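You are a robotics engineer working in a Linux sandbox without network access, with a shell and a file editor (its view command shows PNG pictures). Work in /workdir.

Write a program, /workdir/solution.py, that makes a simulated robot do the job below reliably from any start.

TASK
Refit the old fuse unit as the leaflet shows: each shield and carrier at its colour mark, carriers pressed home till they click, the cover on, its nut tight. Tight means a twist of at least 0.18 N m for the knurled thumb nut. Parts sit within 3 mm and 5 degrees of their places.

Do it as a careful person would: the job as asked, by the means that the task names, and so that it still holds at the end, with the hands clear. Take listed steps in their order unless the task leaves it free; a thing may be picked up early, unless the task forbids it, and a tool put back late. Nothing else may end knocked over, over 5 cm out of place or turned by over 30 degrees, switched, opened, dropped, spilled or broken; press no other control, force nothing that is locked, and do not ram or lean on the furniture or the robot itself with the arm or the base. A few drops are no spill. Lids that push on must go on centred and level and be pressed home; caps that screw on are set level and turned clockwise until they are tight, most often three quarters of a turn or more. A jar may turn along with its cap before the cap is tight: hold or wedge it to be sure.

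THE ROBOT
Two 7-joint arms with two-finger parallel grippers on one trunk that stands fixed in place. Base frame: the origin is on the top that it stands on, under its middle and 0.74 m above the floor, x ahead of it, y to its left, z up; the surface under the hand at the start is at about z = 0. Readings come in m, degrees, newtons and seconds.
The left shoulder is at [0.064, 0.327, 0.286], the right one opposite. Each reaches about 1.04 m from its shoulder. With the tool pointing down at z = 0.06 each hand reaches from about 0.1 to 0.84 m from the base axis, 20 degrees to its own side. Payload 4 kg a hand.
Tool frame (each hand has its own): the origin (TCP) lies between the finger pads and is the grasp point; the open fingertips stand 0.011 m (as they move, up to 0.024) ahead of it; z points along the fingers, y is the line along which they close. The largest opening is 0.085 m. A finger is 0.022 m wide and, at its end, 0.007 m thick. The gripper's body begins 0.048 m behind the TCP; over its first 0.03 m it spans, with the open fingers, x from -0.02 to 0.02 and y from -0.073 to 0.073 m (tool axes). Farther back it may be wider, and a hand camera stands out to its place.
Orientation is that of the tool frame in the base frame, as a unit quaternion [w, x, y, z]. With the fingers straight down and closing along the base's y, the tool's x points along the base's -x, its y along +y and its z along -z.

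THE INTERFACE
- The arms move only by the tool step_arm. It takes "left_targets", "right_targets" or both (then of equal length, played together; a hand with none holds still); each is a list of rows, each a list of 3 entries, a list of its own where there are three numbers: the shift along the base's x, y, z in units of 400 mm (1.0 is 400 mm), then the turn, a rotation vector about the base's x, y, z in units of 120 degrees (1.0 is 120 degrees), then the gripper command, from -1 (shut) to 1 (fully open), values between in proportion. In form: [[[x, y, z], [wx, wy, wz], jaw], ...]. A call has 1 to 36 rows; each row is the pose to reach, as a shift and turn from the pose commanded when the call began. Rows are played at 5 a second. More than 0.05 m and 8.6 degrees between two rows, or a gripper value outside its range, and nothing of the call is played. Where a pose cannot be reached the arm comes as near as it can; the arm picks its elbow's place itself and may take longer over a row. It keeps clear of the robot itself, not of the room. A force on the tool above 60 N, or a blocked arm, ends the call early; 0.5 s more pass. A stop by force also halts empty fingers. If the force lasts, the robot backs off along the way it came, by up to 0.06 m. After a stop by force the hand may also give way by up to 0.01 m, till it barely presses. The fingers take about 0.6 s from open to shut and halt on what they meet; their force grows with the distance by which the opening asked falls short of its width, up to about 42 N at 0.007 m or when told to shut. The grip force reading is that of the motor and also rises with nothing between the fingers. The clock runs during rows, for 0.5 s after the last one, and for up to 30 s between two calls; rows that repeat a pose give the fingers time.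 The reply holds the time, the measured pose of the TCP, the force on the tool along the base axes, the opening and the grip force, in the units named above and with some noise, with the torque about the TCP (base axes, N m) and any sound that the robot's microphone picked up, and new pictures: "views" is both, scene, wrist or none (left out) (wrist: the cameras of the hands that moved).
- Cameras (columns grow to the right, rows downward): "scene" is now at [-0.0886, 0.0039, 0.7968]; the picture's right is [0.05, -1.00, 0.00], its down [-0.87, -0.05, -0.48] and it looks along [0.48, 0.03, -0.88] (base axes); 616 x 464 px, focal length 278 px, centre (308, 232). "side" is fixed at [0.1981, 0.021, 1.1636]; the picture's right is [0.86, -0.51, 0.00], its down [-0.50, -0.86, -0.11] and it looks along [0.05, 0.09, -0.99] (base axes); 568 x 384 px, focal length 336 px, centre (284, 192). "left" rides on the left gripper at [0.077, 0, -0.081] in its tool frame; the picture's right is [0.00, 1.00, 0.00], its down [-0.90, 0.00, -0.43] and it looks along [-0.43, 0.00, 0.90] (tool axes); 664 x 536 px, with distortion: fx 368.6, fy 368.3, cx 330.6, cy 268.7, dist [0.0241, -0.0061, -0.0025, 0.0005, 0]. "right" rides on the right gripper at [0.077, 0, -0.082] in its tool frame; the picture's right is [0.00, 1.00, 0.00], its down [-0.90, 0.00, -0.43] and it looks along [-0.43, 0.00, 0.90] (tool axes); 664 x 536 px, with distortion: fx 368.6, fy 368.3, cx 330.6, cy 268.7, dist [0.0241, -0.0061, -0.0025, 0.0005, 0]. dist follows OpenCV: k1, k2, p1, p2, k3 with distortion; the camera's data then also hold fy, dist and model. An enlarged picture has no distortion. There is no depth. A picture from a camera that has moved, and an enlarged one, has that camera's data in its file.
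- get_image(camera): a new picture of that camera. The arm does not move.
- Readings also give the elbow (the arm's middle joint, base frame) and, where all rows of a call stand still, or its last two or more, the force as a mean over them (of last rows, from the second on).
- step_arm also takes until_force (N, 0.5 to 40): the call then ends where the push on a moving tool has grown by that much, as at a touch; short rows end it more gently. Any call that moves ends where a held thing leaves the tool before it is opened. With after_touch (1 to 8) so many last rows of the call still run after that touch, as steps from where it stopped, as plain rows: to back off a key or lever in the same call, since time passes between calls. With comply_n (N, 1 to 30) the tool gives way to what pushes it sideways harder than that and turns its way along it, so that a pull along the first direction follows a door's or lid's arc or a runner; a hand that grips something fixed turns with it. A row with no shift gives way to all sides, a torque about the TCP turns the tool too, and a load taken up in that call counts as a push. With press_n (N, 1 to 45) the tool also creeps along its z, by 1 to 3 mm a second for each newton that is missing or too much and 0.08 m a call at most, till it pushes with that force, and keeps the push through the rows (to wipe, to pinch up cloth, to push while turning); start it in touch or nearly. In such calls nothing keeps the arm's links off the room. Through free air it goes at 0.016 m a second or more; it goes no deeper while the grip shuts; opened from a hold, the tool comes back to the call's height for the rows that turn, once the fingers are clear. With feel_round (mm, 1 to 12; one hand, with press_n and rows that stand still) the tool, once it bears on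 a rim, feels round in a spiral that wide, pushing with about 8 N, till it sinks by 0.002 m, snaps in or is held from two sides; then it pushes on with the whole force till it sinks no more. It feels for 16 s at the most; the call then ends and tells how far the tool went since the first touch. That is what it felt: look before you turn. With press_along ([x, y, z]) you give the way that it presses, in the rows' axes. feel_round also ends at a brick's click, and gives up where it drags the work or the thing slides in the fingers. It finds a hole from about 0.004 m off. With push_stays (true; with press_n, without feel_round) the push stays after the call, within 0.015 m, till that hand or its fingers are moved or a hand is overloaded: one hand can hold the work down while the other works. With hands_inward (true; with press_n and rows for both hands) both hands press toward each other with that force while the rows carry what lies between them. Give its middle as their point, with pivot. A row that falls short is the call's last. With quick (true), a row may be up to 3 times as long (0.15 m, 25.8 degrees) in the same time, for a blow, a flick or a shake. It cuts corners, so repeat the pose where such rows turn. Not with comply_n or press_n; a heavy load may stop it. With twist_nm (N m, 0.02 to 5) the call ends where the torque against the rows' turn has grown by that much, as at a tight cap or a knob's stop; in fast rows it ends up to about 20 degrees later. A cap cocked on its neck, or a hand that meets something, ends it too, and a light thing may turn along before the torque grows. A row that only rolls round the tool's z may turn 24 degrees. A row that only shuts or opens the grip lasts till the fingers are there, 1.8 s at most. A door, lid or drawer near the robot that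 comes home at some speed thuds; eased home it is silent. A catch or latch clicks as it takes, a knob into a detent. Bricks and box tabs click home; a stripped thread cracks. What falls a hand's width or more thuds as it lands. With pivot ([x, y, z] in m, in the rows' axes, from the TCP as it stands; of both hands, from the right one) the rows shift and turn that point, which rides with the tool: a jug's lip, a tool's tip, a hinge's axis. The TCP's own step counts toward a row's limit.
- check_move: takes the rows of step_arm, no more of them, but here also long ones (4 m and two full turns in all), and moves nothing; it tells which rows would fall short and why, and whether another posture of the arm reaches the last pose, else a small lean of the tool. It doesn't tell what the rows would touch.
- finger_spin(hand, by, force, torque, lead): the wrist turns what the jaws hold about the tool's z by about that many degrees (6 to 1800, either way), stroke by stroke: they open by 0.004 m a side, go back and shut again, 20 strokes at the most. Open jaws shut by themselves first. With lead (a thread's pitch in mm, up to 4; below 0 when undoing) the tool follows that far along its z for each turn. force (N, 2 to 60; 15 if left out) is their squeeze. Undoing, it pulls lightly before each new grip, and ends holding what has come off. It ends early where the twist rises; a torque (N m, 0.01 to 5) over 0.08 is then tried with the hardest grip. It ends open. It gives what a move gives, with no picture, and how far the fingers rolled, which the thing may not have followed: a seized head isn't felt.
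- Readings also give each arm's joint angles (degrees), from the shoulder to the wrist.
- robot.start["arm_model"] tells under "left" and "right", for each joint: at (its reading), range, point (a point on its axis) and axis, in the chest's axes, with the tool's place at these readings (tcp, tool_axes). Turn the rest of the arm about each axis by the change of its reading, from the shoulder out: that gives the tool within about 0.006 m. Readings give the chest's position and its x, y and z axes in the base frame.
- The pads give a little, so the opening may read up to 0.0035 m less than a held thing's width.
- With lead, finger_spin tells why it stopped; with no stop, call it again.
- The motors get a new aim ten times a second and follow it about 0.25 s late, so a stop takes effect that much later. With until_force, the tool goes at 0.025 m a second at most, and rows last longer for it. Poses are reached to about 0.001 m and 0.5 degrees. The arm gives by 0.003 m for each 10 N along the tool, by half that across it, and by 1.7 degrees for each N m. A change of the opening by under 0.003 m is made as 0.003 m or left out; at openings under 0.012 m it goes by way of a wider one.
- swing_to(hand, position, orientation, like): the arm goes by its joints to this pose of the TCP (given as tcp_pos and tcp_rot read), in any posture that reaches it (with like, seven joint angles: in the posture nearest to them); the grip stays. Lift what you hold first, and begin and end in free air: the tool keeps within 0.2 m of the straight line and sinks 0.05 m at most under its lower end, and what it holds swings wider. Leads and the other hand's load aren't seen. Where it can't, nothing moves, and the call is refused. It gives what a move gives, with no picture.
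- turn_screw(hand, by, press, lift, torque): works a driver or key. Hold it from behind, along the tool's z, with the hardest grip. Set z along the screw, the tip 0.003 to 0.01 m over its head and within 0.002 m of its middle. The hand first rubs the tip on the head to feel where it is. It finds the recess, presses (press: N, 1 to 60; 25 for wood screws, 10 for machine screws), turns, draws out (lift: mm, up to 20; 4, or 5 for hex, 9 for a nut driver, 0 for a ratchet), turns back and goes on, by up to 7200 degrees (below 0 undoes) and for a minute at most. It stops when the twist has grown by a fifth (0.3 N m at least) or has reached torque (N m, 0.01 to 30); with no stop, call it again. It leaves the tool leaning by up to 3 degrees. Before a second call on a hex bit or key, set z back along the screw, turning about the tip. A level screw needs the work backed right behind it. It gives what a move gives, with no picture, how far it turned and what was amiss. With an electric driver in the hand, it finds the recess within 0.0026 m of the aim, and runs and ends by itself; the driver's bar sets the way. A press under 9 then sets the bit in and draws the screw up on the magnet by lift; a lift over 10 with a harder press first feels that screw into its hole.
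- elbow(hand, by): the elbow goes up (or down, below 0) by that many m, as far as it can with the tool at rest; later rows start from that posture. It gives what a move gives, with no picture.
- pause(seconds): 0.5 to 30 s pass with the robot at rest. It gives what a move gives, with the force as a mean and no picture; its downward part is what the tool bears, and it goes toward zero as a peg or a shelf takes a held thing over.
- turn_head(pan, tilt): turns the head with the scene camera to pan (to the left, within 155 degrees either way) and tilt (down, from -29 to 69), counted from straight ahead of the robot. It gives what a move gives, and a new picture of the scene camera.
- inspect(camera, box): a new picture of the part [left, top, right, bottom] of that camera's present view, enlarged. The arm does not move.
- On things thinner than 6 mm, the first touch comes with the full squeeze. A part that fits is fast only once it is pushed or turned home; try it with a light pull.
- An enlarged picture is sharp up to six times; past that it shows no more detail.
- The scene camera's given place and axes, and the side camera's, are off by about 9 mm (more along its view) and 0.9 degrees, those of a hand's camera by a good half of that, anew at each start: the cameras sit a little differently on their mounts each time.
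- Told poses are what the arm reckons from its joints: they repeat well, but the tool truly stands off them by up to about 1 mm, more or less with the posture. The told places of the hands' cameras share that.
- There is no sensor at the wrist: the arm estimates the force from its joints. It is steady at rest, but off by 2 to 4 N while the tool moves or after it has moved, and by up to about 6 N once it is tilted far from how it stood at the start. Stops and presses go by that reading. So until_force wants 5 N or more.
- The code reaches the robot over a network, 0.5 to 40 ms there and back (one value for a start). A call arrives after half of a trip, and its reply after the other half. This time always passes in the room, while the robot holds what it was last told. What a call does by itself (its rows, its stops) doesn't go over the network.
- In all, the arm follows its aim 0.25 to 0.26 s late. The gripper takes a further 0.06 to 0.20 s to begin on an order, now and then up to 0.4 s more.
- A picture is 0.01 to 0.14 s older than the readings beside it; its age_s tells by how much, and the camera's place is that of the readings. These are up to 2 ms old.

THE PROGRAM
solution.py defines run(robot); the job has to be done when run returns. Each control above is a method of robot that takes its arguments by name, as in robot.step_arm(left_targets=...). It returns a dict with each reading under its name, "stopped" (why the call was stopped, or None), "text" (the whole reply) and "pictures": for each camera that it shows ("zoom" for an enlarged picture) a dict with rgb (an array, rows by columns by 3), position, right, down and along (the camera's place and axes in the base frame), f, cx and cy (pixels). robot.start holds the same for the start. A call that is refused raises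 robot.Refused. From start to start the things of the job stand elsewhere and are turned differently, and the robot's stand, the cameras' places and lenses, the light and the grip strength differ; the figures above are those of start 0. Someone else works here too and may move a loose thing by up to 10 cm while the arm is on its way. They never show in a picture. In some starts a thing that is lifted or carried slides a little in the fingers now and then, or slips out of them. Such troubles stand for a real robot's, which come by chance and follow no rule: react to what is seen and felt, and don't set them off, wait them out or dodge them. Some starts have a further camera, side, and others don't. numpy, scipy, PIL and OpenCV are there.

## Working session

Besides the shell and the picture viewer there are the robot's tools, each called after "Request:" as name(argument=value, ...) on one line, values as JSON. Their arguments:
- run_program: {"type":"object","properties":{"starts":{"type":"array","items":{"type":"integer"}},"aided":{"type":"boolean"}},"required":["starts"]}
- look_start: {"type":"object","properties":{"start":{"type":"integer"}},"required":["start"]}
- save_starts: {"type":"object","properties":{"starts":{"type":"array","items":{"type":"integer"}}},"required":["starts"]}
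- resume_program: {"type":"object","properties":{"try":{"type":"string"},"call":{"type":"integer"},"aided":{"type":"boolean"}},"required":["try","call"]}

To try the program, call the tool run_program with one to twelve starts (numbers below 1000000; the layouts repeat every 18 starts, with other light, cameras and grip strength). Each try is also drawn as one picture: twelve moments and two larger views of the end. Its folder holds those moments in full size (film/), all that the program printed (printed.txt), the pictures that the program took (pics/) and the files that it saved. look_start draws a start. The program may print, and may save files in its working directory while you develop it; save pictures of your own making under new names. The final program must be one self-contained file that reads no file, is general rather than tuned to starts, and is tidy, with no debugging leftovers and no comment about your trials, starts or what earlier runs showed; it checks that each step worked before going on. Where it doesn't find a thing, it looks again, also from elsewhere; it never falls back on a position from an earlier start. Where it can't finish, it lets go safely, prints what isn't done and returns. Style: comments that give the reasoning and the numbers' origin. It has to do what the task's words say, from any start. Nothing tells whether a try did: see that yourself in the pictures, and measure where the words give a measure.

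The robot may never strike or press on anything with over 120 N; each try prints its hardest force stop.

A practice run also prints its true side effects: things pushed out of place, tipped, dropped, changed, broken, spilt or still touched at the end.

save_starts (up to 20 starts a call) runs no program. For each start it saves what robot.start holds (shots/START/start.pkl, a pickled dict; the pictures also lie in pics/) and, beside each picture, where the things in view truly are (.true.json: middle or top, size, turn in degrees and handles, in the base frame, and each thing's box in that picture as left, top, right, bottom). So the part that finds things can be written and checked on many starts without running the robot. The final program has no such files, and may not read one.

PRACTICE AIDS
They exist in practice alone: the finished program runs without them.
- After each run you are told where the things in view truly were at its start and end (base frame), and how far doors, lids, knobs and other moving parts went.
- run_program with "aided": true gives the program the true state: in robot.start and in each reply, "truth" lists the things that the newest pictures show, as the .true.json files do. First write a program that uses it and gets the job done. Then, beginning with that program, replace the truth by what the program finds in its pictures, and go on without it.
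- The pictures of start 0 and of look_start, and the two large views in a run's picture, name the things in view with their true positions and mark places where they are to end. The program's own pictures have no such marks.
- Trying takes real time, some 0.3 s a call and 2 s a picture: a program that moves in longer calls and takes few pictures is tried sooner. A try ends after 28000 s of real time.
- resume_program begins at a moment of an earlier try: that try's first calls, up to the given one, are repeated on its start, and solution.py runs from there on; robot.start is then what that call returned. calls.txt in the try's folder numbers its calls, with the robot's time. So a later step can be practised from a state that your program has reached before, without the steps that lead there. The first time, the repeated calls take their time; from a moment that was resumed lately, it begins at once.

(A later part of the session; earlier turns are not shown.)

```bash
cd /workdir && cat src/d_sight.py src/e_find.py
```

```text
# ---------------------------------------------------------------------------- pictures

# Colour classes. FITTED (a part in its seat) and SUPPORT (holder or cover) are painted in afterwards.
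UNKNOWN, FITTED, SUPPORT, TEAL, SHADE, PALE, CREAM, WOOD, BROWN, RED, YELLOW, GREEN, BLUE = range(13)
HUES = {RED: "red", YELLOW: "yellow", GREEN: "green", BLUE: "blue"}


def camera_pose(picture):
    """The told pose of a camera: x to the picture's right, y down it, z along the view."""
    return frame_of(picture["position"], picture["right"], picture["along"])


def fill(canvas, outline, value):
    if len(outline):
        cv2.fillConvexPoly(canvas, np.rint(outline * 8).astype(np.int32), value, shift=3)


@dataclass(eq=False)
class Camera:
    """A pinhole camera."""
    pose: np.ndarray
    lens: np.ndarray
    size: tuple

    @property
    def eye(self):
        return self.pose[:3, 3]

    def project(self, local):
        """Pixels of points given in the camera's frame."""
        return (local / np.maximum(local[..., 2:], 1 * MM)) @ self.lens[:2].T

    def pixels(self, points):
        return self.project((points - self.eye) @ self.pose[:3, :3])

    def inside(self, pixels, border=0):
        return ((pixels >= border) & (pixels <= np.subtract(self.size, 1 + border))).all(-1)

    def ground(self, pixel, height):
        """Where a pixel's ray passes a height."""
        ray = self.pose[:3, :3] @ np.linalg.solve(self.lens, [*pixel, 1])
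        return self.eye + ray * (height - self.eye[2]) / min(ray[2], -0.01)

    def grain(self, point):
        """The size of a pixel at a point."""
        return max((point - self.eye) @ self.pose[:3, 2], 0.02) / self.lens[0, 0]

    def sample(self, layer, points):
        """A layer of the picture's size, read where these points show; zero out of view."""
        pixels = self.pixels(points)
        nearest = np.clip(np.rint(pixels), 0, np.subtract(self.size, 1)).astype(int)
        return layer[nearest[..., 1], nearest[..., 0]] * self.inside(pixels)

    def hull(self, corners):
        """The outline of a convex body in the picture, cut off 15 mm before the lens."""
        local = (corners - self.eye) @ self.pose[:3, :3]
        ahead = local[:, 2] > 15 * MM
        if not ahead.any():
            return np.zeros((0, 2), np.float32)
        if not ahead.all():
            front = local[ahead, None]
            spans = local[~ahead] - front
            local = np.vstack([local[ahead], *(front + spans * (15 * MM - front[..., 2:]) / spans[..., 2:])])
        return cv2.convexHull(self.project(local).astype(np.float32))[:, 0]

    def steep(self, angle):
        """The pixels whose rays are within this angle of straight down."""
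        columns, rows = np.meshgrid(*map(np.arange, self.size))
        rays = normed(np.dstack([columns, rows, np.ones_like(rows)]) @ inverse(self.lens).T)
        return rays @ self.pose[2, :3] < -math.cos(angle)

    def silhouette(self, solids):
        """The pixels that the solids cover; the camera's own housing is left out."""
        mask = np.zeros(self.size[::-1], np.uint8)
        for solid in solids:
            if solid.distance(self.eye) > 0:
                fill(mask, self.hull(solid.corners), 1)
        return mask > 0

    def top_view(self, layer, middle, half_width, grain):
        """A camera at the same eye that looks straight down on a square, and the layer as it sees it.

        In its picture a thing keeps its shape when it is shifted on the table, so one drawing
        of the thing can be slid over the picture.
        """
        size = 2 * round(half_width / grain)
        focal = (self.eye[2] - middle[2]) / grain
        camera = Camera(frame_of(self.eye, (1, 0, 0), -UP), np.diag([focal, focal, 1.0]), (size, size))
        camera.lens[:2, 2] = size / 2 - camera.pixels(middle)
        warp = self.lens @ self.pose[:3, :3].T @ camera.pose[:3, :3] @ inverse(camera.lens)
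        return camera, cv2.warpPerspective(layer, warp, camera.size,
                                           flags=cv2.INTER_NEAREST | cv2.WARP_INVERSE_MAP)


class View(Camera):
    """A picture without lens distortion, and the camera that took it."""

    def __init__(self, picture, correction=None):
        lens = np.array([[picture["f"], 0, picture["cx"]],
                         [0, picture.get("fy", picture["f"]), picture["cy"]], [0, 0, 1]], float)
        self.image = np.asarray(picture["rgb"], np.float32)
        self.told = camera_pose(picture)
        super().__init__(self.told if correction is None else self.told @ correction,
                         lens, self.image.shape[1::-1])
        if picture.get("dist") is not None:
            maps = cv2.initUndistortRectifyMap(lens, np.array(picture["dist"], float), None,
                                               lens, self.size, cv2.CV_32FC1)
            self.image = cv2.remap(self.image, *maps, cv2.INTER_CUBIC, borderMode=cv2.BORDER_REPLICATE)

    @cached_property
    def tints(self):
        """Log ratios red/green and blue/green, and log brightness, each less the table's own.

        The table is the one large teal surface. Measuring against it takes out the camera's
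        colour cast and exposure; what is colourless then reads about 0.24 in the first ratio.
        """
        smooth = np.maximum(cv2.GaussianBlur(self.image, (0, 0), 0.7), 0)
        red, green, blue = np.log(smooth + 4).transpose(2, 0, 1)
        tints = np.dstack([red - green, blue - green, green])
        teal = tints[(np.abs(tints[..., 0] + 0.3) < 0.18) & (np.abs(tints[..., 1]) < 0.16) & (green > 4.2)]
        return tints - (np.median(teal, 0) if len(teal) > 2000 else np.float32([-0.24, 0, 5.2]))

    @cached_property
    def classes(self):
        """Each pixel's colour class. The limits lie midway between the things' measured tints."""
        red, blue, light = self.tints.transpose(2, 0, 1)
        strength = np.hypot(red - 0.24, blue)
        hue = np.degrees(np.arctan2(-blue, red - 0.24))
        warm = (strength > 0.36) & (hue > -25) & (hue < 120)
        rules = [(UNKNOWN, light + np.maximum(np.maximum(red - 0.24, blue), 0) < -1.5),
                 (BLUE, (blue > 0.25) & (red < 0)), (GREEN, (blue < -0.2) & (red < 0.05)),
                 (RED, warm & (hue < 22)), (BROWN, warm & (light < -0.9)),
                 (YELLOW, warm & (hue > 72) & (strength > 0.5)), (WOOD, warm),
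                 (CREAM, (red > 0.12) & (blue < -0.1)), (PALE, red > 0.12),
                 # Lit by the table alone, the sides of a grey part look just like the table in shadow.
                 (SHADE, (np.abs(blue) < 0.25) & (light < -0.4)), (TEAL, np.abs(blue) < 0.25)]
        return np.select([rule for _, rule in rules], [name for name, _ in rules], UNKNOWN).astype(np.uint8)

    @cached_property
    def table(self):
        return np.isin(self.classes, (TEAL, SHADE))


def slide(camera, evidence, patches):
    """Slide a drawing over the evidence in a top view: the best score, and its shift in pixels.

    The drawing is made of solids, each painted over the last with its weights for the layers
    of the evidence.
    """
    outlines = [camera.hull(solid.corners) for solid, _ in patches]
    corner = np.floor(np.vstack(outlines).min(0))
    width, height = np.ceil(np.vstack(outlines).max(0) - corner).astype(int) + 1
    if max(width, height) > min(camera.size):
        return -np.inf, np.zeros(2)
    drawing = np.zeros((height, width, evidence.shape[2]), np.float32)
    for outline, (_, weights) in zip(outlines, patches):
        fill(drawing, outline - corner, weights)
    _, score, _, spot = cv2.minMaxLoc(cv2.matchTemplate(evidence, drawing, cv2.TM_CCORR))
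    return score, spot - corner


def best_pose(camera, evidence, patches, poses):
    """Slide a drawing in each of these poses: the best score, and the pose that it was slid to."""
    slides = [(*slide(camera, evidence, [(solid.at(pose), weights) for solid, weights in patches]), pose)
              for pose in poses]
    score, shift, pose = max(slides, key=lambda found: found[0])
    place = pose[:3, 3]
    return score, frame(camera.ground(camera.pixels(place) + shift, place[2]) - place) @ pose


def layers(classes, *tables):
    """Layers of evidence: for each table, the worth that it gives to each pixel's class."""
    return np.dstack([np.float32([table.get(name, 0) for name in range(BLUE + 1)])[classes]
                      for table in tables])


def find_edges(view, edges, pose, reach, screens):
    """Look for a model's edges within `reach` pixels across where they should show.

    Gives the model points, the directions of the search, how far along those directions the
    edges lie in the picture, and how plain each is, from 0 to 1.
    """
    rays = normed(carried(inverse(pose), view.eye) - edges["point"])
    facing = np.einsum("nfi,ni->nf", edges["faces"], rays)
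    # A crease beside a face seen nearly edge-on would be mistaken for the outline next to it.
    seen = (facing.max(1) > 0) & ((facing.min(1) <= 0) | (edges["crease"] & (facing.min(1) > 0.3)))
    # A rounded edge shows where the ray grazes it.
    grazing = normed(np.cross(rays, edges["along"]))
    grazing *= np.sign((grazing * edges["faces"].sum(1)).sum(1))[:, None]
    own = edges["point"] + edges["rounding"][:, None] * grazing
    points = carried(pose, own)
    seen &= view.inside(view.pixels(points), reach + 3)
    for solid in screens:
        seen &= ~solid.hides(view.eye, points)
    edges, own, points = edges[seen], own[seen], points[seen]
    if not len(edges):
        return own, np.zeros((0, 2)), np.zeros(0), np.zeros(0)
    pixels = view.pixels(points)
    along, dark = (view.pixels(points + edges[key] @ pose[:3, :3].T * MM) - pixels for key in ("along", "dark"))
    along = normed(along)
    across = along[:, ::-1] * [1, -1]
    steps = np.arange(-2 * reach - 3, 2 * reach + 4) / 2
    lines = pixels[:, None] + across[:, None] * steps[:, None]
    profile = sum(cv2.remap(view.image, (lines + side * along[:, None]).astype(np.float32), None,
                            cv2.INTER_LINEAR) for side in (-1.2, 0, 1.2)) / 3
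    change = profile[:, 4:] - profile[:, :-4]
    brighter = change.mean(2)
    # A change of colour counts for more than one of brightness, which a shadow also gives.
    strength = np.linalg.norm(2 * (change - brighter[..., None]) + brighter[..., None], axis=2)
    strength *= brighter * (dark * across).sum(1)[:, None] <= 0
    before, middle, after, steps = strength[:, :-2], strength[:, 1:-1], strength[:, 2:], steps[3:-3]
    peaks = middle * (middle >= before) * (middle > after)
    pick = np.arange(len(edges)), np.argmax(np.sqrt(peaks) * np.exp(-(steps / reach) ** 2), 1)
    fine = (before - after)[pick] / np.minimum((before + after - 2 * middle)[pick], -1e-3) / 4
    found = (pixels * across).sum(1) + steps[pick[1]] + np.clip(fine, -0.5, 0.5)
    # Grain alone gives peaks of up to about 8 grey levels.
    return own, across, found, np.clip((peaks[pick] - 8) / 25, 0, 1)


def fit_edges(view, edges, pose, spread, screens, axes=np.eye(4)):
    """The pose, near this one, in which a model's edges lie best on those in a view.

    `spread` tells how far it may be off, along and about the given axes; screens(pose) gives
    the solids that may hide edges. Also gives the share of the edges that fit in the end.
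    """
    local = inverse(axes) @ pose
    values = np.zeros(6)
    wide = int(np.clip(1.5 * spread[:3].max() / view.grain(pose[:3, 3]), 4, 10))
    for reach in (wide, wide, 3, 3):
        points, across, found, plain = find_edges(view, edges, pose, reach, screens(pose))

        def misses(trial):
            return (view.pixels(carried(axes @ nudged(local, trial), points)) * across).sum(1) - found

        miss = misses(values)
        slopes = np.column_stack([(misses(values + step) - miss) / 0.01 for step in np.diag(spread * 0.01)])
        change = np.zeros(6)
        for tolerance in (reach / 2, reach / 3, reach / 4):
            # Points on one edge err together, so each counts as if good to 1 pixel only.
            weights = plain / (1 + ((miss + slopes @ change) / tolerance) ** 2)
            change = -np.linalg.solve(slopes.T * weights @ slopes + np.eye(6),
                                      slopes.T * weights @ miss + values / spread)
        values = values + change * spread
        pose = axes @ nudged(local, values)
    hits = np.minimum(2 * plain, 1) * (np.abs(misses(values)) < 1.2)
    return pose, hits.sum() / max(len(hits), 20)


def nudged(pose, values):
    """A pose shifted along, and turned about, the axes of the frame that it is given in."""
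    return frame(pose[:3, 3] + values[:3], values[3:6]) @ frame(-pose[:3, 3]) @ pose


def spread_of(shift, turn):
    return np.append(np.multiply(shift, MM), np.multiply(turn, DEG))


# ---------------------------------------------------------------------------- finding things

def sight_unit(view, near=None):
    """The unit's rough pose: a cream face with a dark switch at one end, and the table round it."""
    middle = np.array([0.3, 0, FACE_HEIGHT]) if near is None else near[:3, 3]
    camera, classes = view.top_view(view.classes, middle, *((0.7, 5 * MM) if near is None else (0.33, 2 * MM)))
    coloured = dict.fromkeys(HUES, 1)
    evidence = layers(classes, {CREAM: 1, PALE: 0.2, TEAL: -1, SHADE: -1}, {BROWN: 1, RED: 1, CREAM: -1, TEAL: -1}, coloured)
    face = Solid(frame((*CASE.pose[:2, 3], 0)), CASE.half * [1, 1, 0])
    patches = [(face.grown(np.array([0.04, 0.04, 0])), (-0.3, 0, 0)), (face, (1, 0, 0)), (SWITCH, (0, 2, 0))]
    patches += [(mark, (0, 0, 3)) for mark in MARKS]
    poses = ([yawed(yaw * DEG, middle) for yaw in range(0, 360, 3)] if near is None
             else [near @ yawed(yaw * DEG) for yaw in np.arange(-4, 4.5, 1)])
    score, pose = best_pose(camera, evidence, patches, poses)
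    return pose if score * camera.grain(middle) ** 2 > 0.012 else None    # a third of the face's area


def sight_leaflet(view, classes):
    """The leaflet's pose, by its foot: a white band with the table before it and at both ends."""
    middle = np.array([0.5, 0, 0])
    camera, classes = view.top_view(classes, middle, 0.75, 4 * MM)
    evidence = layers(classes, {TEAL: -1, SHADE: -1, PALE: 1, CREAM: 0.5})
    width = LEAFLET_HALF_WIDTH
    patches = [(box((-30, 20), (-width - 30, width + 30), (0, 0)), -0.4), (box((0, 30), (-width, width), (0, 0)), 1)]
    score, pose = best_pose(camera, evidence, patches, [yawed(yaw * DEG, middle) for yaw in range(-40, 41, 2)])
    return pose if score * camera.grain(middle) ** 2 > 0.008 else None    # 0.019 with all of it in view


def locate_unit(view, near):
    """The unit's exact pose in the view of a camera that may be off by a centimetre and a degree."""
    pose = sight_unit(view, near)
    if pose is None:
        raise Setback("the unit is not in view")
    for spread in (spread_of((3, 3, 8), (0.3, 0.3, 1)), spread_of((3, 3, 8), (0.9, 0.9, 1))):
        pose, share = fit_edges(view, UNIT_EDGES, pose, spread, lambda at: placed([STUD, SWITCH, LEVER], at, MM))
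    if share < 0.4:
        raise Setback("the unit cannot be made out")
    return pose


def calibrate(sightings, unit):
    """A hand camera's correction and the unit's true pose, from where several views show the unit.

    The camera is off by about 5 mm and half a degree. The unit lies level at a known height.
    Each view adds errors of its own, mostly from the arm's posture.
    """
    spread = np.append(spread_of((5, 5, 5), (0.6, 0.6, 0.6)), spread_of((30, 30, 0.3), (0.03, 0.03, 3)))
    noise = spread_of((0.4, 0.4, 0.4), (0.2, 0.1, 0.1))

    def unknowns(shares):
        values = shares * spread
        return frame(values[:3], values[3:6]), nudged(unit, values[6:])

    def misses(shares):
        correction, pose = unknowns(shares)
        steps = [inverse(pose) @ view.told @ correction @ inverse(view.pose) @ seen for view, seen in sightings]
        return np.concatenate([shares] + [np.append(step[:3, 3], rotation_vector(step)) / noise for step in steps])

    return unknowns(least_squares(misses, np.zeros(12)).x)


def fit_thing(view, kind, pose, spread, screens=(), axes=np.eye(4)):
    """Refine a thing's pose by its edges."""
    return fit_edges(view, kind.edges, pose, spread, lambda at: [*placed(kind.cores, at), *screens], axes)


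def fit_load(view, kind, tool, held, opening):
    """How a held part sits in the tool frame, or None if that can't be seen.

    The pads centre it and square it, but it may slide and turn between them. What lies behind
    it has edges too, so the fit is begun from several places and the best one is kept.
    """
    screens = placed(finger_solids(opening), tool, 0.5 * MM)
    near = [(across, 0, 0) for across in (-2, 0, 2)]
    far = itertools.product(range(-12, 13, 3), (-3, 0, 3, 7, 11), (-24, -12, 0, 12, 24))
    for starts, spread in ((near, spread_of((1.5, 0.5, 0.6), (0.2, 2, 0.2))),
                           (far, spread_of((2, 0.5, 3), (0.2, 6, 0.2)))):
        fits = [fit_thing(view, kind, tool @ nudged(held, spread_of((x, 0, z), (0, turn, 0))), spread, screens, tool)
                for x, z, turn in starts]
        pose, share = max(fits, key=lambda fit: fit[1])
        if share > 0.6:
            return inverse(tool) @ pose
    return None


def coverage(view, evidence, solids):
    """The mean evidence within the solids' outline where there is any, and the share where there is."""
    within = evidence[view.silhouette([solid.grown(-view.grain(solid.pose[:3, 3])) for solid in solids])]
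    whole = cv2.contourArea(view.hull(solids[0].corners))
    known = np.count_nonzero(within)
    return within.sum() / max(known, 1), min(known / max(0.8 * whole, 1), 1)


@dataclass
class Blob:
    """A patch of one colour in a picture."""
    area: int
    middle: np.ndarray
    extent: int
    cut_off: float       # the share of its outline that borders on what can't be seen


def blobs(classes, hue):
    """The patches of a colour, largest first, without the thin fringes that edges have."""
    mask = cv2.morphologyEx((classes == hue).astype(np.uint8), cv2.MORPH_OPEN, np.ones((4, 4), np.uint8))
    unseen = np.pad(classes == UNKNOWN, 5, constant_values=True)
    _, labels, stats, middles = cv2.connectedComponentsWithStats(mask)
    for index in 1 + np.argsort(-stats[1:, cv2.CC_STAT_AREA]):
        hull = cv2.convexHull(cv2.findNonZero((labels == index).astype(np.uint8)))
        ring = np.zeros(unseen.shape, np.uint8)
        cv2.polylines(ring, [hull + 5], True, 1, 8)
        cv2.fillConvexPoly(ring, hull + 5, 0)
        yield Blob(stats[index, cv2.CC_STAT_AREA], middles[index], max(stats[index, 2:4]), unseen[ring > 0].mean())


def sight_large(view, classes, kind, known):
    """The cover or the holder, if enough of it shows. Its last known pose is tried first."""
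    own, likely = (BROWN, {PALE: 0.6, CREAM: 0.6, WOOD: 0.2}) if kind is COVER else (WOOD, {BROWN: 0.2})
    table = {TEAL: -1, SHADE: -1, own: 1, **likely}
    evidence = layers(classes, table)[..., 0]
    height = kind.half[2]
    starts = [] if known is None else [known.pose]
    for blob in itertools.islice(blobs(classes, own), 2):
        place = view.ground(blob.middle, height)
        if blob.area * view.grain(place) ** 2 > 0.004:
            camera, seen = view.top_view(classes, place, 0.27, 2.5 * MM)
            patches = [(kind.solids[0].grown(8 * MM), -0.5), (kind.solids[0], 1)]
            pose = best_pose(camera, layers(seen, table), patches,
                             [yawed(yaw * DEG, place) for yaw in range(0, 180, 5)])[1]
            starts.append(best_pose(camera, layers(seen, table), patches,
                                    [pose @ yawed(yaw * DEG) for yaw in range(-3, 4)])[1])
    for start in starts:
        pose, share = fit_thing(view, kind, start, spread_of((5, 5, 0.5), (0.1, 0.1, 3)))
        filled, shown = coverage(view, evidence, placed(kind.solids, pose))
        if filled > 0.6 and share > 0.35 and shown > (0.15 if known and start is known.pose else 0.5):
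            return Thing(kind, "", pose, share * shown, view.grain(pose[:3, 3]))
    return None


def slotted(view, pose):
    """Whether a flat shield in this pose shows its two slots.

    By its outline a shield is easily taken for an upright carrier, whose top bears print instead.
    """
    x, y = np.meshgrid(np.arange(-9.0, 10), np.arange(-23.0, 24))
    face = np.dstack([x, y, np.full_like(x, 6 * np.sign(pose[2, 2]))]) * MM
    darkness = -view.sample(view.image.max(2), carried(pose, face)).astype(np.float32)
    slots = np.float32((np.abs(x) < 5.5) & (np.abs(np.abs(y) - 15) < 2))[2:-2, 2:-2]
    return cv2.matchTemplate(darkness, slots, cv2.TM_CCOEFF_NORMED).max() > 0.68


def explain_blob(view, classes, hue, kinds, blob, stands):
    """The part, and its way of lying, that best accounts for a patch of colour."""
    own = (PALE, CREAM) if hue == PALE else (hue,)
    body = {**dict.fromkeys((TEAL, SUPPORT, WOOD, CREAM), -1), SHADE: 0.2 if hue == PALE else -1, **dict.fromkeys(own, 1)}
    # The blades are thin, yet they alone tell a lying carrier from an upright one, so brass weighs much.
    blade = {TEAL: -0.5, YELLOW: 1 if hue == YELLOW else 3, WOOD: 2, BROWN: 1}
    centre = view.ground(blob.middle, 20 * MM)
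    camera, seen = view.top_view(classes, centre, blob.extent * view.grain(centre) / 2 + 45 * MM, 1.5 * MM)
    evidence = layers(seen, body, blade)
    guesses = []
    for kind in kinds:
        # A ring round the body counts against more of the same colour. The drawing gains half
        # a pixel all round, so the body is drawn that much smaller.
        patches = [(kind.solids[0].grown(3 * MM), (-0.5, 0)), *((solid, (0, 1)) for solid in kind.solids[1:]),
                   (kind.solids[0].grown(-0.6 * MM), (1, 0))]
        for rest in kind.rests:
            lopsided = kind is not SHIELD and (rest is ON_SIDE or rest is ON_END)
            yaws = [0] if kind is NUT and rest is not ON_END else range(0, 360 if lopsided else 180, 12)
            for place, odds in stands(view, kind, rest, blob.middle):
                score, pose = best_pose(camera, evidence, patches, [yawed(yaw * DEG, place) @ rest for yaw in yaws])
                guesses.append((score * odds, kind, rest, pose))
    guesses = sorted((guess for guess in guesses if guess[0] > 0), key=lambda guess: -guess[0])[:4]
    found = []
    evidence = layers(classes, body)[..., 0]
    for score, kind, rest, pose in guesses:
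        pose, share = fit_thing(view, kind, pose, spread_of((3, 3, 0.3), (0.3, 0.3, 8)))
        filled, shown = coverage(view, evidence, [kind.solids[0].at(pose)])
        flat_shield = kind is SHIELD and rest is FLAT
        if filled > 0.5 and shown > 0.5 and (not flat_shield or slotted(view, pose)):
            whole = min(shown / 0.9, 1) * min(1.15 - 1.5 * blob.cut_off, 1)
            match = share * filled * whole * score / guesses[0][0]
            found.append((match + 0.3 * flat_shield, Thing(kind, HUES.get(hue, ""), pose, match, view.grain(centre))))
    return max(found, key=lambda entry: entry[0])[1] if found else None


def whiteness(view, thing):
    """About 2 for a white part and -2 for a grey one, by its upper face.

    Against the table round it, white measures 0.2 to 0.5 in log brightness and grey -0.2 to 0.
    White is also the warmer: 0.27 in log red/blue, to grey's 0.19. In a very bright picture
    white loses both leads, but it alone burns out.
    """
    solid = thing.solids()[0]
    corners = solid.grown(-2 * MM).corners
    top = np.zeros(view.size[::-1], np.uint8)
    fill(top, view.hull(corners[np.argsort(corners[:, 2])[4:]]), 1)
    face, table = view.tints[top > 0], view.tints[view.silhouette([solid.grown(45 * MM)]) & view.table]
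    if not len(face):
        return 0.0
    red, blue, light = np.median(face[face[:, 2] >= np.median(face[:, 2])], 0)
    light -= np.percentile(table[:, 2], 70) if len(table) else 0
    burnt = (view.image[top > 0].min(1) > 240).mean()
    return float((light - 0.1) / 0.2 + (red - blue - 0.23) / 0.04 + 2.5 * burnt)


def sight_parts(view, classes, stands, hue, kinds):
    """The parts of one colour class, and of these kinds, in a view. What is found is wiped out of `classes`."""
    things = []
    # Two parts of one class may run together in one patch, hence the second pass.
    for _ in range(2):
        for blob in blobs(classes, hue):
            grain = view.grain(view.ground(blob.middle, 20 * MM))
            if blob.area * grain ** 2 < 300 * MM * MM or blob.extent * grain > 0.17 or blob.cut_off > 0.45:
                continue
            thing = explain_blob(view, classes, hue, kinds, blob, stands)
            if thing is not None and thing.match > 0.35:
                if hue == PALE:
                    thing.add_shades((whiteness(view, thing),))
                thing.colour = "" if thing.kind is NUT else thing.colour
                classes[view.silhouette(thing.solids(2.5 * MM))] = UNKNOWN
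                things.append(thing)
        if not things:
            break
    return things
```

```bash
cd /workdir && cat src/f_bench.py src/h_scout.py
```

```text
# ---------------------------------------------------------------------------- the workplace

CELL = 10 * MM
# Tints of the six colour marks, as View.tints gives them.
MARK_TINTS = {"white": (0.26, 0, 0.45), "grey": (0.24, 0.08, -0.1), "red": (1.4, -0.1, -1.1),
              "green": (-0.5, -0.5, -0.15), "blue": (-0.8, 0.65, -0.5), "yellow": (0.42, -1.2, 0.25)}


class Bench:
    """All that has been seen of the table, and of the things on it."""

    def __init__(self, arms):
        self.arms = arms
        self.unit = self.leaflet = None
        self.things = []
        # A grid over the table: which cells belong to it, and which were seen to be bare.
        x, y = np.meshgrid(np.arange(-0.1, 0.76, CELL), np.arange(-1.1, 1.1, CELL), indexing="ij")
        self.cells = np.dstack([x, y, np.zeros_like(x)])
        self.table = np.ones(x.shape, bool)
        self.bare = np.zeros(x.shape, bool)

    def known(self, kind, colour=""):
        """The best sighting of a thing, or None."""
        return max((thing for thing in self.things if (thing.kind, thing.colour) == (kind, colour)),
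                   key=lambda thing: (thing.seated, thing.match), default=None)

    def held(self, kind):
        return any(arm.load and arm.load.kind is kind for arm in self.arms)

    def covered(self):
        return any(thing.seated and thing.kind is COVER for thing in self.things)

    def forget(self, thing):
        self.things = [other for other in self.things if other is not thing]

    def fixtures(self):
        """The mast, the arms' feet, the unit and the leaflet, each with a margin for its place."""
        solids = placed(MAST + [solid for arm in self.arms for solid in arm.chain.foot], frame(), 6 * MM)
        if self.leaflet is None:
            # Before the first look: nothing is taller than the stud, but for the leaflet at the back.
            return solids + [box((0, 720), (-900, 900), (0, 110)), box((390, 720), (-900, 900), (0, 270))]
        return solids + placed(UNIT_SOLIDS, self.unit) + placed(LEAFLET_SOLIDS, self.leaflet, 15 * MM)

    def surroundings(self, but=None):
        """All that stands still, but for one thing."""
        return [TABLE, WALL] + self.fixtures() + [solid for thing in self.things if thing is not but
                                                  for solid in thing.solids(0 if thing.seated else 1 * MM)]

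    def obstacles(self, arm, others, but=None):
        """What an arm must keep clear of, with the other arm in the posture `others`."""
        other, = (each for each in self.arms if each is not arm)
        return self.surroundings(but) + placed(other.chain.solids(others, FULL_OPENING), frame(), 25 * MM)

    def footprint(self, solids):
        """The cells under the solids."""
        mask = np.zeros(self.bare.shape, np.uint8)
        origin = self.cells[0, 0]
        axes = np.array([self.cells[0, 1] - origin, self.cells[1, 0] - origin]) / CELL ** 2
        for solid in solids:
            fill(mask, cv2.convexHull(np.float32((solid.corners - origin) @ axes.T))[:, 0], 1)
        return mask > 0

    def standing(self):
        """The cells on which something is known to stand."""
        low = [solid for solid in self.fixtures() if solid.corners[:, 2].min() < 0.05]
        return self.footprint(low + [solid for thing in self.things for solid in thing.solids()])

    def within_reach(self):
        """The cells that an arm reaches with its tool pointing down, and from which it reaches the unit."""
        spans = [np.linalg.norm(self.cells[..., :2] - place[:2], axis=2)
                 for place in (self.unit[:3, 3], *(arm.chain.shoulder for arm in self.arms))]
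        return (spans[0] < 0.75) & (np.minimum(spans[1], spans[2]) < 0.75)

    def unseen(self):
        """The patches of the table, large enough for a part, that no picture has shown."""
        behind_leaflet = self.footprint([box((0, 500), (-LEAFLET_HALF_WIDTH, LEAFLET_HALF_WIDTH), (0, 0)).at(self.leaflet)])
        unseen = self.table & self.within_reach() & ~(self.bare | self.standing() | behind_leaflet)
        return cv2.morphologyEx(unseen.astype(np.uint8), cv2.MORPH_OPEN, np.ones((2, 2), np.uint8)) > 0

    def free_spots(self, room):
        """Places with so much bare table all round, and the room that each really has."""
        free = CELL * cv2.distanceTransform((self.bare & ~self.standing()).astype(np.uint8), cv2.DIST_L2, 5)
        spots, free = self.cells[::4, ::4], free[::4, ::4]
        return spots[free > room], free[free > room]

    def outline_table(self, view):
        """Take the table's extent from a view of all of it: the hull of its larger teal patches."""
        teal = cv2.morphologyEx(view.sample(view.table, self.cells).astype(np.uint8),
                                cv2.MORPH_OPEN, np.ones((7, 7), np.uint8))
        if teal.any():
            fill(teal, cv2.convexHull(cv2.findNonZero(teal))[:, 0], 1)
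            self.table = teal > 0

    def follow_leaflet(self, view):
        """Find the leaflet in the head camera's whole picture, unless its last place fits that as well."""
        last, self.leaflet = self.leaflet, None
        classes = self.cleaned(view)
        self.leaflet = sight_leaflet(view, classes)

        def conflicts(pose):
            """How many pixels show the table within its outline, or white outside it."""
            within = view.silhouette(placed(LEAFLET_SOLIDS, pose))
            return np.count_nonzero(np.where(within, classes == TEAL, classes == PALE))

        # With an arm before its foot, anything white may pass for it. A shift of 10 mm is about 600 pixels.
        if last is not None and (self.leaflet is None or conflicts(self.leaflet) > conflicts(last) - 600):
            self.leaflet = last

    def unit_outline(self, view):
        """The pixels that show the unit itself, rather than the cover on it."""
        cover = self.known(COVER).solids(-3 * MM) if self.covered() else []
        return view.silhouette(placed([CASE, BOARD], self.unit, 6 * MM)) & ~view.silhouette(cover)

    def cleaned(self, view):
        """The view's colour classes without what could be mistaken for a loose thing."""
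        classes = view.classes.copy()
        on_table = np.zeros(classes.shape, np.uint8)
        columns, rows = cv2.convexHull(cv2.findNonZero(self.table.astype(np.uint8)))[:, 0].T
        fill(on_table, view.hull(self.cells[rows, columns]), 1)
        robot = placed(MAST, frame(), 8 * MM) + [solid for arm in self.arms for solid in
                                                 arm.chain.foot + arm.chain.solids(arm.posture, arm.opening)]
        if self.leaflet is not None:
            corners = [solid.corners for solid in placed(LEAFLET_SOLIDS, self.leaflet, 8 * MM)]
            fill(on_table, view.hull(np.vstack(corners)), 0)
        classes[(view.silhouette(robot) | (on_table == 0)) & ~view.table] = UNKNOWN
        # At a flat angle, parts hide each other and their places are uncertain.
        classes[~view.steep(56 * DEG)] = UNKNOWN
        hidden = [solid.grown(1.5 * MM) for arm in self.arms for solid in arm.hand_solids()]
        hidden += placed([SWITCH, LEVER, *MARKS], self.unit, 2 * MM)
        classes[self.unit_outline(view) & np.isin(classes, (WOOD, BROWN))] = CREAM
        # With the cover on, the seated parts don't show, and the nut may sit on the stud.
        if not self.covered():
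            hidden += placed([STUD], self.unit, 2 * MM)
            for thing in self.things:
                # A part may have fallen onto a seated one, so other colours stay. A carrier that is
                # missing may stand on its own shield.
                if thing.seated and (thing.kind is not SHIELD or self.known(CARRIER, thing.colour) or self.held(CARRIER)):
                    others = [hue for hue in HUES if hue != hue_of(thing)] + [PALE] * (hue_of(thing) in HUES)
                    classes[view.silhouette(thing.solids(2 * MM)) & ~np.isin(classes, others)] = FITTED
        classes[view.silhouette(hidden)] = UNKNOWN
        return classes

    def stands(self, view, kind, rest, pixel):
        """Where a part's middle may be if it shows at this pixel, and the odds: one for each level that bears it."""
        height = kind.resting(rest, 0, 0, 0)[2, 3]
        upright = kind is CARRIER and rest is FLAT
        # Only after a fall would a part stand on a narrow face, or lie on top of something.
        odds = 1 if rest is FLAT or (kind is CARRIER and rest is ON_SIDE) else 0.8
        # Besides on a top: in a pocket, on a shield, or with the blades in a shield's or the holder's slots.
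        in_unit = [-4] if kind is SHIELD and rest is FLAT else [-10, -4, 8] if upright else [8]
        supports = [(CASE.at(self.unit), [0, *in_unit])]
        supports += [(thing.solids()[0], [-18, 0] if upright and thing.kind is HOLDER else [0])
                     for thing in self.things if thing.kind in (HOLDER, COVER)]
        if kind is NUT and rest is FLAT:
            supports.append((STUD.at(self.unit), [-2.5]))
        on_table = view.ground(pixel, height)
        places = [(on_table, odds)] if all(solid.grown(UP).distance(on_table) > 0 for solid, _ in supports) else []
        for solid, offsets in supports:
            for offset in offsets:
                place = view.ground(pixel, solid.corners[:, 2].max() + offset * MM + height)
                if solid.grown(UP).distance(place) < 3 * MM:
                    places.append((place, odds * (1 if offset < 0 else 0.85)))
        return places

    def study(self, view, small=True):
        """Bring the list of things up to date with a view. Gives the things found in it."""
        classes = self.cleaned(view)
        self.bare |= view.sample(np.isin(classes, (TEAL, SHADE)), self.cells) & self.table
        evidence = classes.copy()
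        large = [sight_large(view, classes, kind, self.known(kind)) for kind in (HOLDER, COVER)
                 if not (self.known(kind) and self.known(kind).seated)]
        found = self.merge(view, evidence, [thing for thing in large if thing], (HOLDER, COVER))
        if not small:
            return found
        # Wood and brown would pass for a carrier's brass blades, and the cover's dull sheen for a grey part.
        sheen = np.isin(classes, (BROWN, PALE, CREAM)) & ((classes != CREAM) | (view.tints[..., 2] < 0.1))
        for kind, own in ((HOLDER, np.isin(classes, (WOOD, BROWN))), (COVER, sheen)):
            if self.known(kind):
                classes[view.silhouette(self.known(kind).solids(3 * MM)) & own] = SUPPORT
        # Yellow comes last, when the brass blades of the other carriers have been wiped out.
        parts = [part for hue in (RED, GREEN, BLUE, PALE, YELLOW) for part in
                 sight_parts(view, classes, self.stands, hue, (SHIELD, CARRIER) + (NUT,) * (hue == YELLOW))]
        # Where the brass nut mirrors the light, its top looks like wood, or as pale as the unit's face.
        classes[np.isin(classes, (WOOD, CREAM)) & ~self.unit_outline(view)] = YELLOW
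        parts += sight_parts(view, classes, self.stands, YELLOW, (NUT,))
        return found + self.merge(view, evidence, parts, (SHIELD, CARRIER, NUT))

    def merge(self, view, classes, found, kinds):
        """Weigh new sightings against old ones of these kinds; drop what is seen to be gone."""
        fresh = list(found)
        for old in [thing for thing in self.things if thing.kind in kinds and not thing.seated]:
            own = hue_of(old)
            table = {**dict.fromkeys((TEAL, WOOD) if own == PALE else (TEAL, SHADE, WOOD, CREAM), -1), own: 1}
            filled, shown = coverage(view, layers(classes, table)[..., 0], old.solids()[:1])
            rivals = [new for new in fresh if hue_of(new) == own and (
                old.kind in (HOLDER, COVER) or np.linalg.norm(new.place - old.place) < 30 * MM)]
            if shown > 0.4 and filled < -0.5:
                self.forget(old)
            elif any(new.trust > 0.7 * old.trust for new in rivals):
                self.forget(old)
                for new in rivals:
                    new.add_shades(old.shades)
            else:
                for new in rivals:
                    fresh.remove(new)
                    old.add_shades(new.shades)
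        self.things += fresh
        return found

    def screens(self):
        """What may hide the unit's edges or a part's."""
        return (placed([STUD, SWITCH, LEVER], self.unit, 1 * MM)
                + [solid.grown(1.5 * MM) for arm in self.arms for solid in arm.hand_solids()])

    def measure_unit(self, view):
        """The unit's pose as this view has it, which takes in the small errors of the arm's posture.

        The parts that are in their seats count with it, in place of the edges that they cover.
        """
        seated = [(thing.kind, inverse(self.unit) @ thing.pose) for thing in self.things if thing.seated]
        edges = UNIT_EDGES
        for kind, pose in seated:
            body = kind.solids[0].at(pose)
            covered = signed_distance(edges["point"], body.pose, body.half, np.asarray(False)) < 3 * MM
            edges = np.concatenate([edges[~covered], moved_edges(kind.edges, pose)])
        cores = [core for kind, pose in seated for core in placed(kind.cores, pose)]
        loose = self.screens() + [solid for thing in self.things if not thing.seated for solid in thing.solids(1 * MM)]
        pose, share = fit_edges(view, edges, self.unit, spread_of((1, 1, 0.7), (0.15, 0.15, 0.2)),
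                                lambda at: placed(cores, at) + loose)
        if share < 0.4:
            raise Setback("the unit cannot be made out")
        return pose

    def read_marks(self, views):
        """The colours of the six ways: the one-to-one match with the marks' tints."""
        costs = np.zeros((len(MARKS), len(MARK_TINTS)))
        for view, (row, mark) in itertools.product(views, enumerate(MARKS)):
            inner = mark.at(self.unit).grown(np.array([-3, -2.5, 0]) * MM)
            if view.inside(view.pixels(inner.corners)).all():
                tint = np.median(view.tints[view.silhouette([inner])], 0)
                costs[row] += np.linalg.norm(np.array(list(MARK_TINTS.values())) - tint, axis=1)
        return [list(MARK_TINTS)[column] for column in linear_sum_assignment(costs)[1]]


def hue_of(thing):
    """The colour class of a thing's body."""
    by_kind = {HOLDER: WOOD, COVER: BROWN, NUT: YELLOW}
    return by_kind.get(thing.kind) or {name: hue for hue, name in HUES.items()}.get(thing.colour, PALE)


# ---------------------------------------------------------------------------- looking round

HEAD_TILT = 62       # degrees; this shows the table from the mast's foot to the leaflet
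ZOOM = 3             # gives the head camera about a pixel to the millimetre
PARTS = [*itertools.product((SHIELD, CARRIER), MARK_TINTS), (COVER, ""), (NUT, "")]


class Scout:
    """Moves the arms through free air, and looks round with the head and both hands."""

    def __init__(self, robot):
        self.robot = robot
        self.arms = [Arm(robot, side) for side in ("left", "right")]
        self.bench = Bench(self.arms)
        self.planner = Planner(self.bench)
        self.head_correction = None

    def go(self, arm, goal):
        """Take an arm to a posture by a clear way."""
        # The arm picks its elbow's place by itself, so a posture is only ever met to a few degrees.
        if np.abs(arm.posture - goal).max() < 8 * DEG and apart(arm.pose, arm.chain.forward(goal)[0][0])[0] < 10 * MM:
            return
        solids = self.bench.obstacles(arm, self.planner.other(arm).posture, but=arm.load) + [CLUTTER]
        route = arm.route(arm.posture, goal, arm.balls(), solids)
        if route is None:
            raise Setback(f"no clear way for the {arm.side} arm")
        for posture in route:
            arm.swing(posture)

    def park(self, arms):
        for arm in arms:
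            self.go(arm, self.planner.parked[arm])

    def travel(self, arm, postures):
        """Take an arm to the nearest of these postures, with the other arm out of its way."""
        postures = np.atleast_2d(postures)
        self.park([self.planner.other(arm)])
        self.go(arm, postures[np.argmin(effort(arm.posture, postures))])

    def head_view(self):
        return View(self.robot.get_image(camera="scene")["pictures"]["scene"], self.head_correction)

    def glance(self):
        """Bring the large things up to date, since someone may have moved them into the arms' way."""
        view = self.head_view()
        self.bench.follow_leaflet(view)
        self.bench.study(view, small=False)
        return view

    def zoom(self, corner, opposite):
        window = np.rint([*corner, *opposite]).astype(int).tolist()
        return View(self.robot.inspect(camera="scene", box=window)["pictures"]["zoom"], self.head_correction)

    def outline(self):
        """Find the unit, the table and the leaflet roughly, in the head camera's whole picture."""
        bench = self.bench
        for pan in (0, 15, -15):
            self.robot.turn_head(pan=pan, tilt=HEAD_TILT)
            view = self.head_view()
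            bench.unit = sight_unit(view)
            if bench.unit is not None:
                bench.outline_table(view)
                bench.follow_leaflet(view)
                if bench.leaflet is not None:
                    return view
        raise Setback("the unit or its leaflet is not in view")

    def calibrate_hand(self, arm):
        """Look at the unit from three sides to find where a hand's camera truly sits. Gives the views."""
        bench, sightings = self.bench, []
        # Views from opposite sides tell an offset of the camera from one of the unit, views from
        # different heights tell it from a lean, and views of both ends give the camera's roll.
        stations = [self.planner.viewpoint(arm, carried(bench.unit, (along, 0, 0)), distance, yaw * DEG)
                    for along, distance, yaw in ((-0.08, 0.19, 90), (0, 0.29, 0), (0.08, 0.19, -90), (0, 0.29, 180))]
        stations = [postures for postures in stations if len(postures)]
        while stations and len(sightings) < 3:
            nearest = np.argmin([effort(arm.posture, postures).min() for postures in stations])
            try:
                self.travel(arm, stations.pop(nearest))
                view = arm.look()
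                sightings.append((view, locate_unit(view, bench.unit)))
            except Setback as reason:
                print(f"Looking from elsewhere: {reason}")
        if len(sightings) < 2:
            raise Setback(f"the {arm.side} camera cannot be calibrated")
        arm.correction, bench.unit = calibrate(sightings, bench.unit)
        for view, _ in sightings:
            view.pose = view.told @ arm.correction
        return [view for view, _ in sightings]

    def prepare(self):
        """Calibrate the three cameras on the unit and find the parts. Gives the ways' colours."""
        bench = self.bench
        self.park(self.arms)
        whole = self.outline()
        pixels = whole.pixels(CASE.at(bench.unit).corners)
        close = self.zoom(np.maximum(pixels.min(0) - 10, 0), np.minimum(pixels.max(0) + 10, whole.size))
        seen = locate_unit(close, bench.unit)
        views = [view for arm in self.arms for view in self.calibrate_hand(arm)]
        # The hands have now told where the unit truly is; all that the head saw is off alike.
        error = bench.unit @ inverse(seen)
        self.head_correction = inverse(whole.told) @ error @ whole.told
        whole.pose = error @ whole.told
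        bench.outline_table(whole)
        bench.leaflet = error @ bench.leaflet
        self.search(PARTS)
        return bench.read_marks(views)

    def survey(self):
        """Go over the table with the head camera, in overlapping enlarged tiles."""
        bench = self.bench
        self.park(self.arms)
        bench.bare[:] = False
        whole = self.glance()
        size = np.array(whole.size)
        tile = size / ZOOM
        pixels = np.clip(whole.pixels(bench.cells[bench.table & bench.within_reach()]), 0, size)
        first, last = pixels.min(0), np.maximum(pixels.max(0) - tile, pixels.min(0))
        # They overlap by a fifth, so that a part on a border is whole in one of them.
        counts = 1 + np.ceil((last - first) / (0.8 * tile)).astype(int)
        for corner in itertools.product(*map(np.linspace, first, last, counts)):
            bench.study(self.zoom(corner, np.minimum(corner + tile, size)))

    def peek(self, target):
        """Look at a place with whichever hand gets a clear view of it soonest."""
        fixtures, options = self.bench.fixtures(), []
        for arm, yaw, lean in itertools.product(self.arms, range(0, 360, 45), (0, -25, 25)):
            postures = self.planner.viewpoint(arm, target, 0.33, yaw * DEG, lean * DEG)
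            if len(postures):
                eye = (arm.chain.forward(postures[0])[0][0] @ arm.mount)[:3, 3]
                around = target + 0.05 * np.column_stack([circle(8), np.zeros(8)])
                hidden = np.any([solid.hides(eye, around) for solid in fixtures], 0).mean()
                cost = self.planner.delay(arm, postures).min() + 12 * hidden + abs(lean) / 15
                options.append((cost, arm, postures))
        for _, arm, postures in sorted(options, key=lambda option: option[0])[:4]:
            try:
                self.travel(arm, postures)
            except Setback as reason:
                print(f"Looking from elsewhere: {reason}")
            else:
                self.bench.study(arm.look())
                return

    def search(self, wanted):
        """Survey the table; then, while any of these parts is missing, peek where the head can't see."""
        self.survey()
        unseen = self.bench.unseen()
        for _ in range(12):
            unseen &= self.bench.unseen()
            if all(self.bench.known(*part) for part in wanted) or not unseen.any():
                return
            # The most promising place has much unseen table round it, and lies before the robot, near the unit.
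            spans = np.linalg.norm(self.bench.cells - self.bench.unit[:3, 3], axis=2)
            likely = np.exp(-(spans / 0.55) ** 4 - ((self.bench.cells[..., 0] - 0.3) / 0.3) ** 6)
            promise = cv2.GaussianBlur(unseen * likely, (0, 0), 4) * unseen
            target = self.bench.cells.reshape(-1, 3)[np.argmax(promise)]
            unseen &= np.linalg.norm(self.bench.cells - target, axis=2) > 0.06
            self.peek(target)

    def find(self, kind, colour, near=None):
        """A part's best sighting. If there is none, look near where it was, then everywhere."""
        if near is not None and not self.bench.known(kind, colour):
            self.peek(near)
        if not self.bench.known(kind, colour):
            self.search([(kind, colour)])
        if not self.bench.known(kind, colour):
            raise Setback(f"the {colour} {kind.name} is nowhere to be seen")
        return self.bench.known(kind, colour)
```

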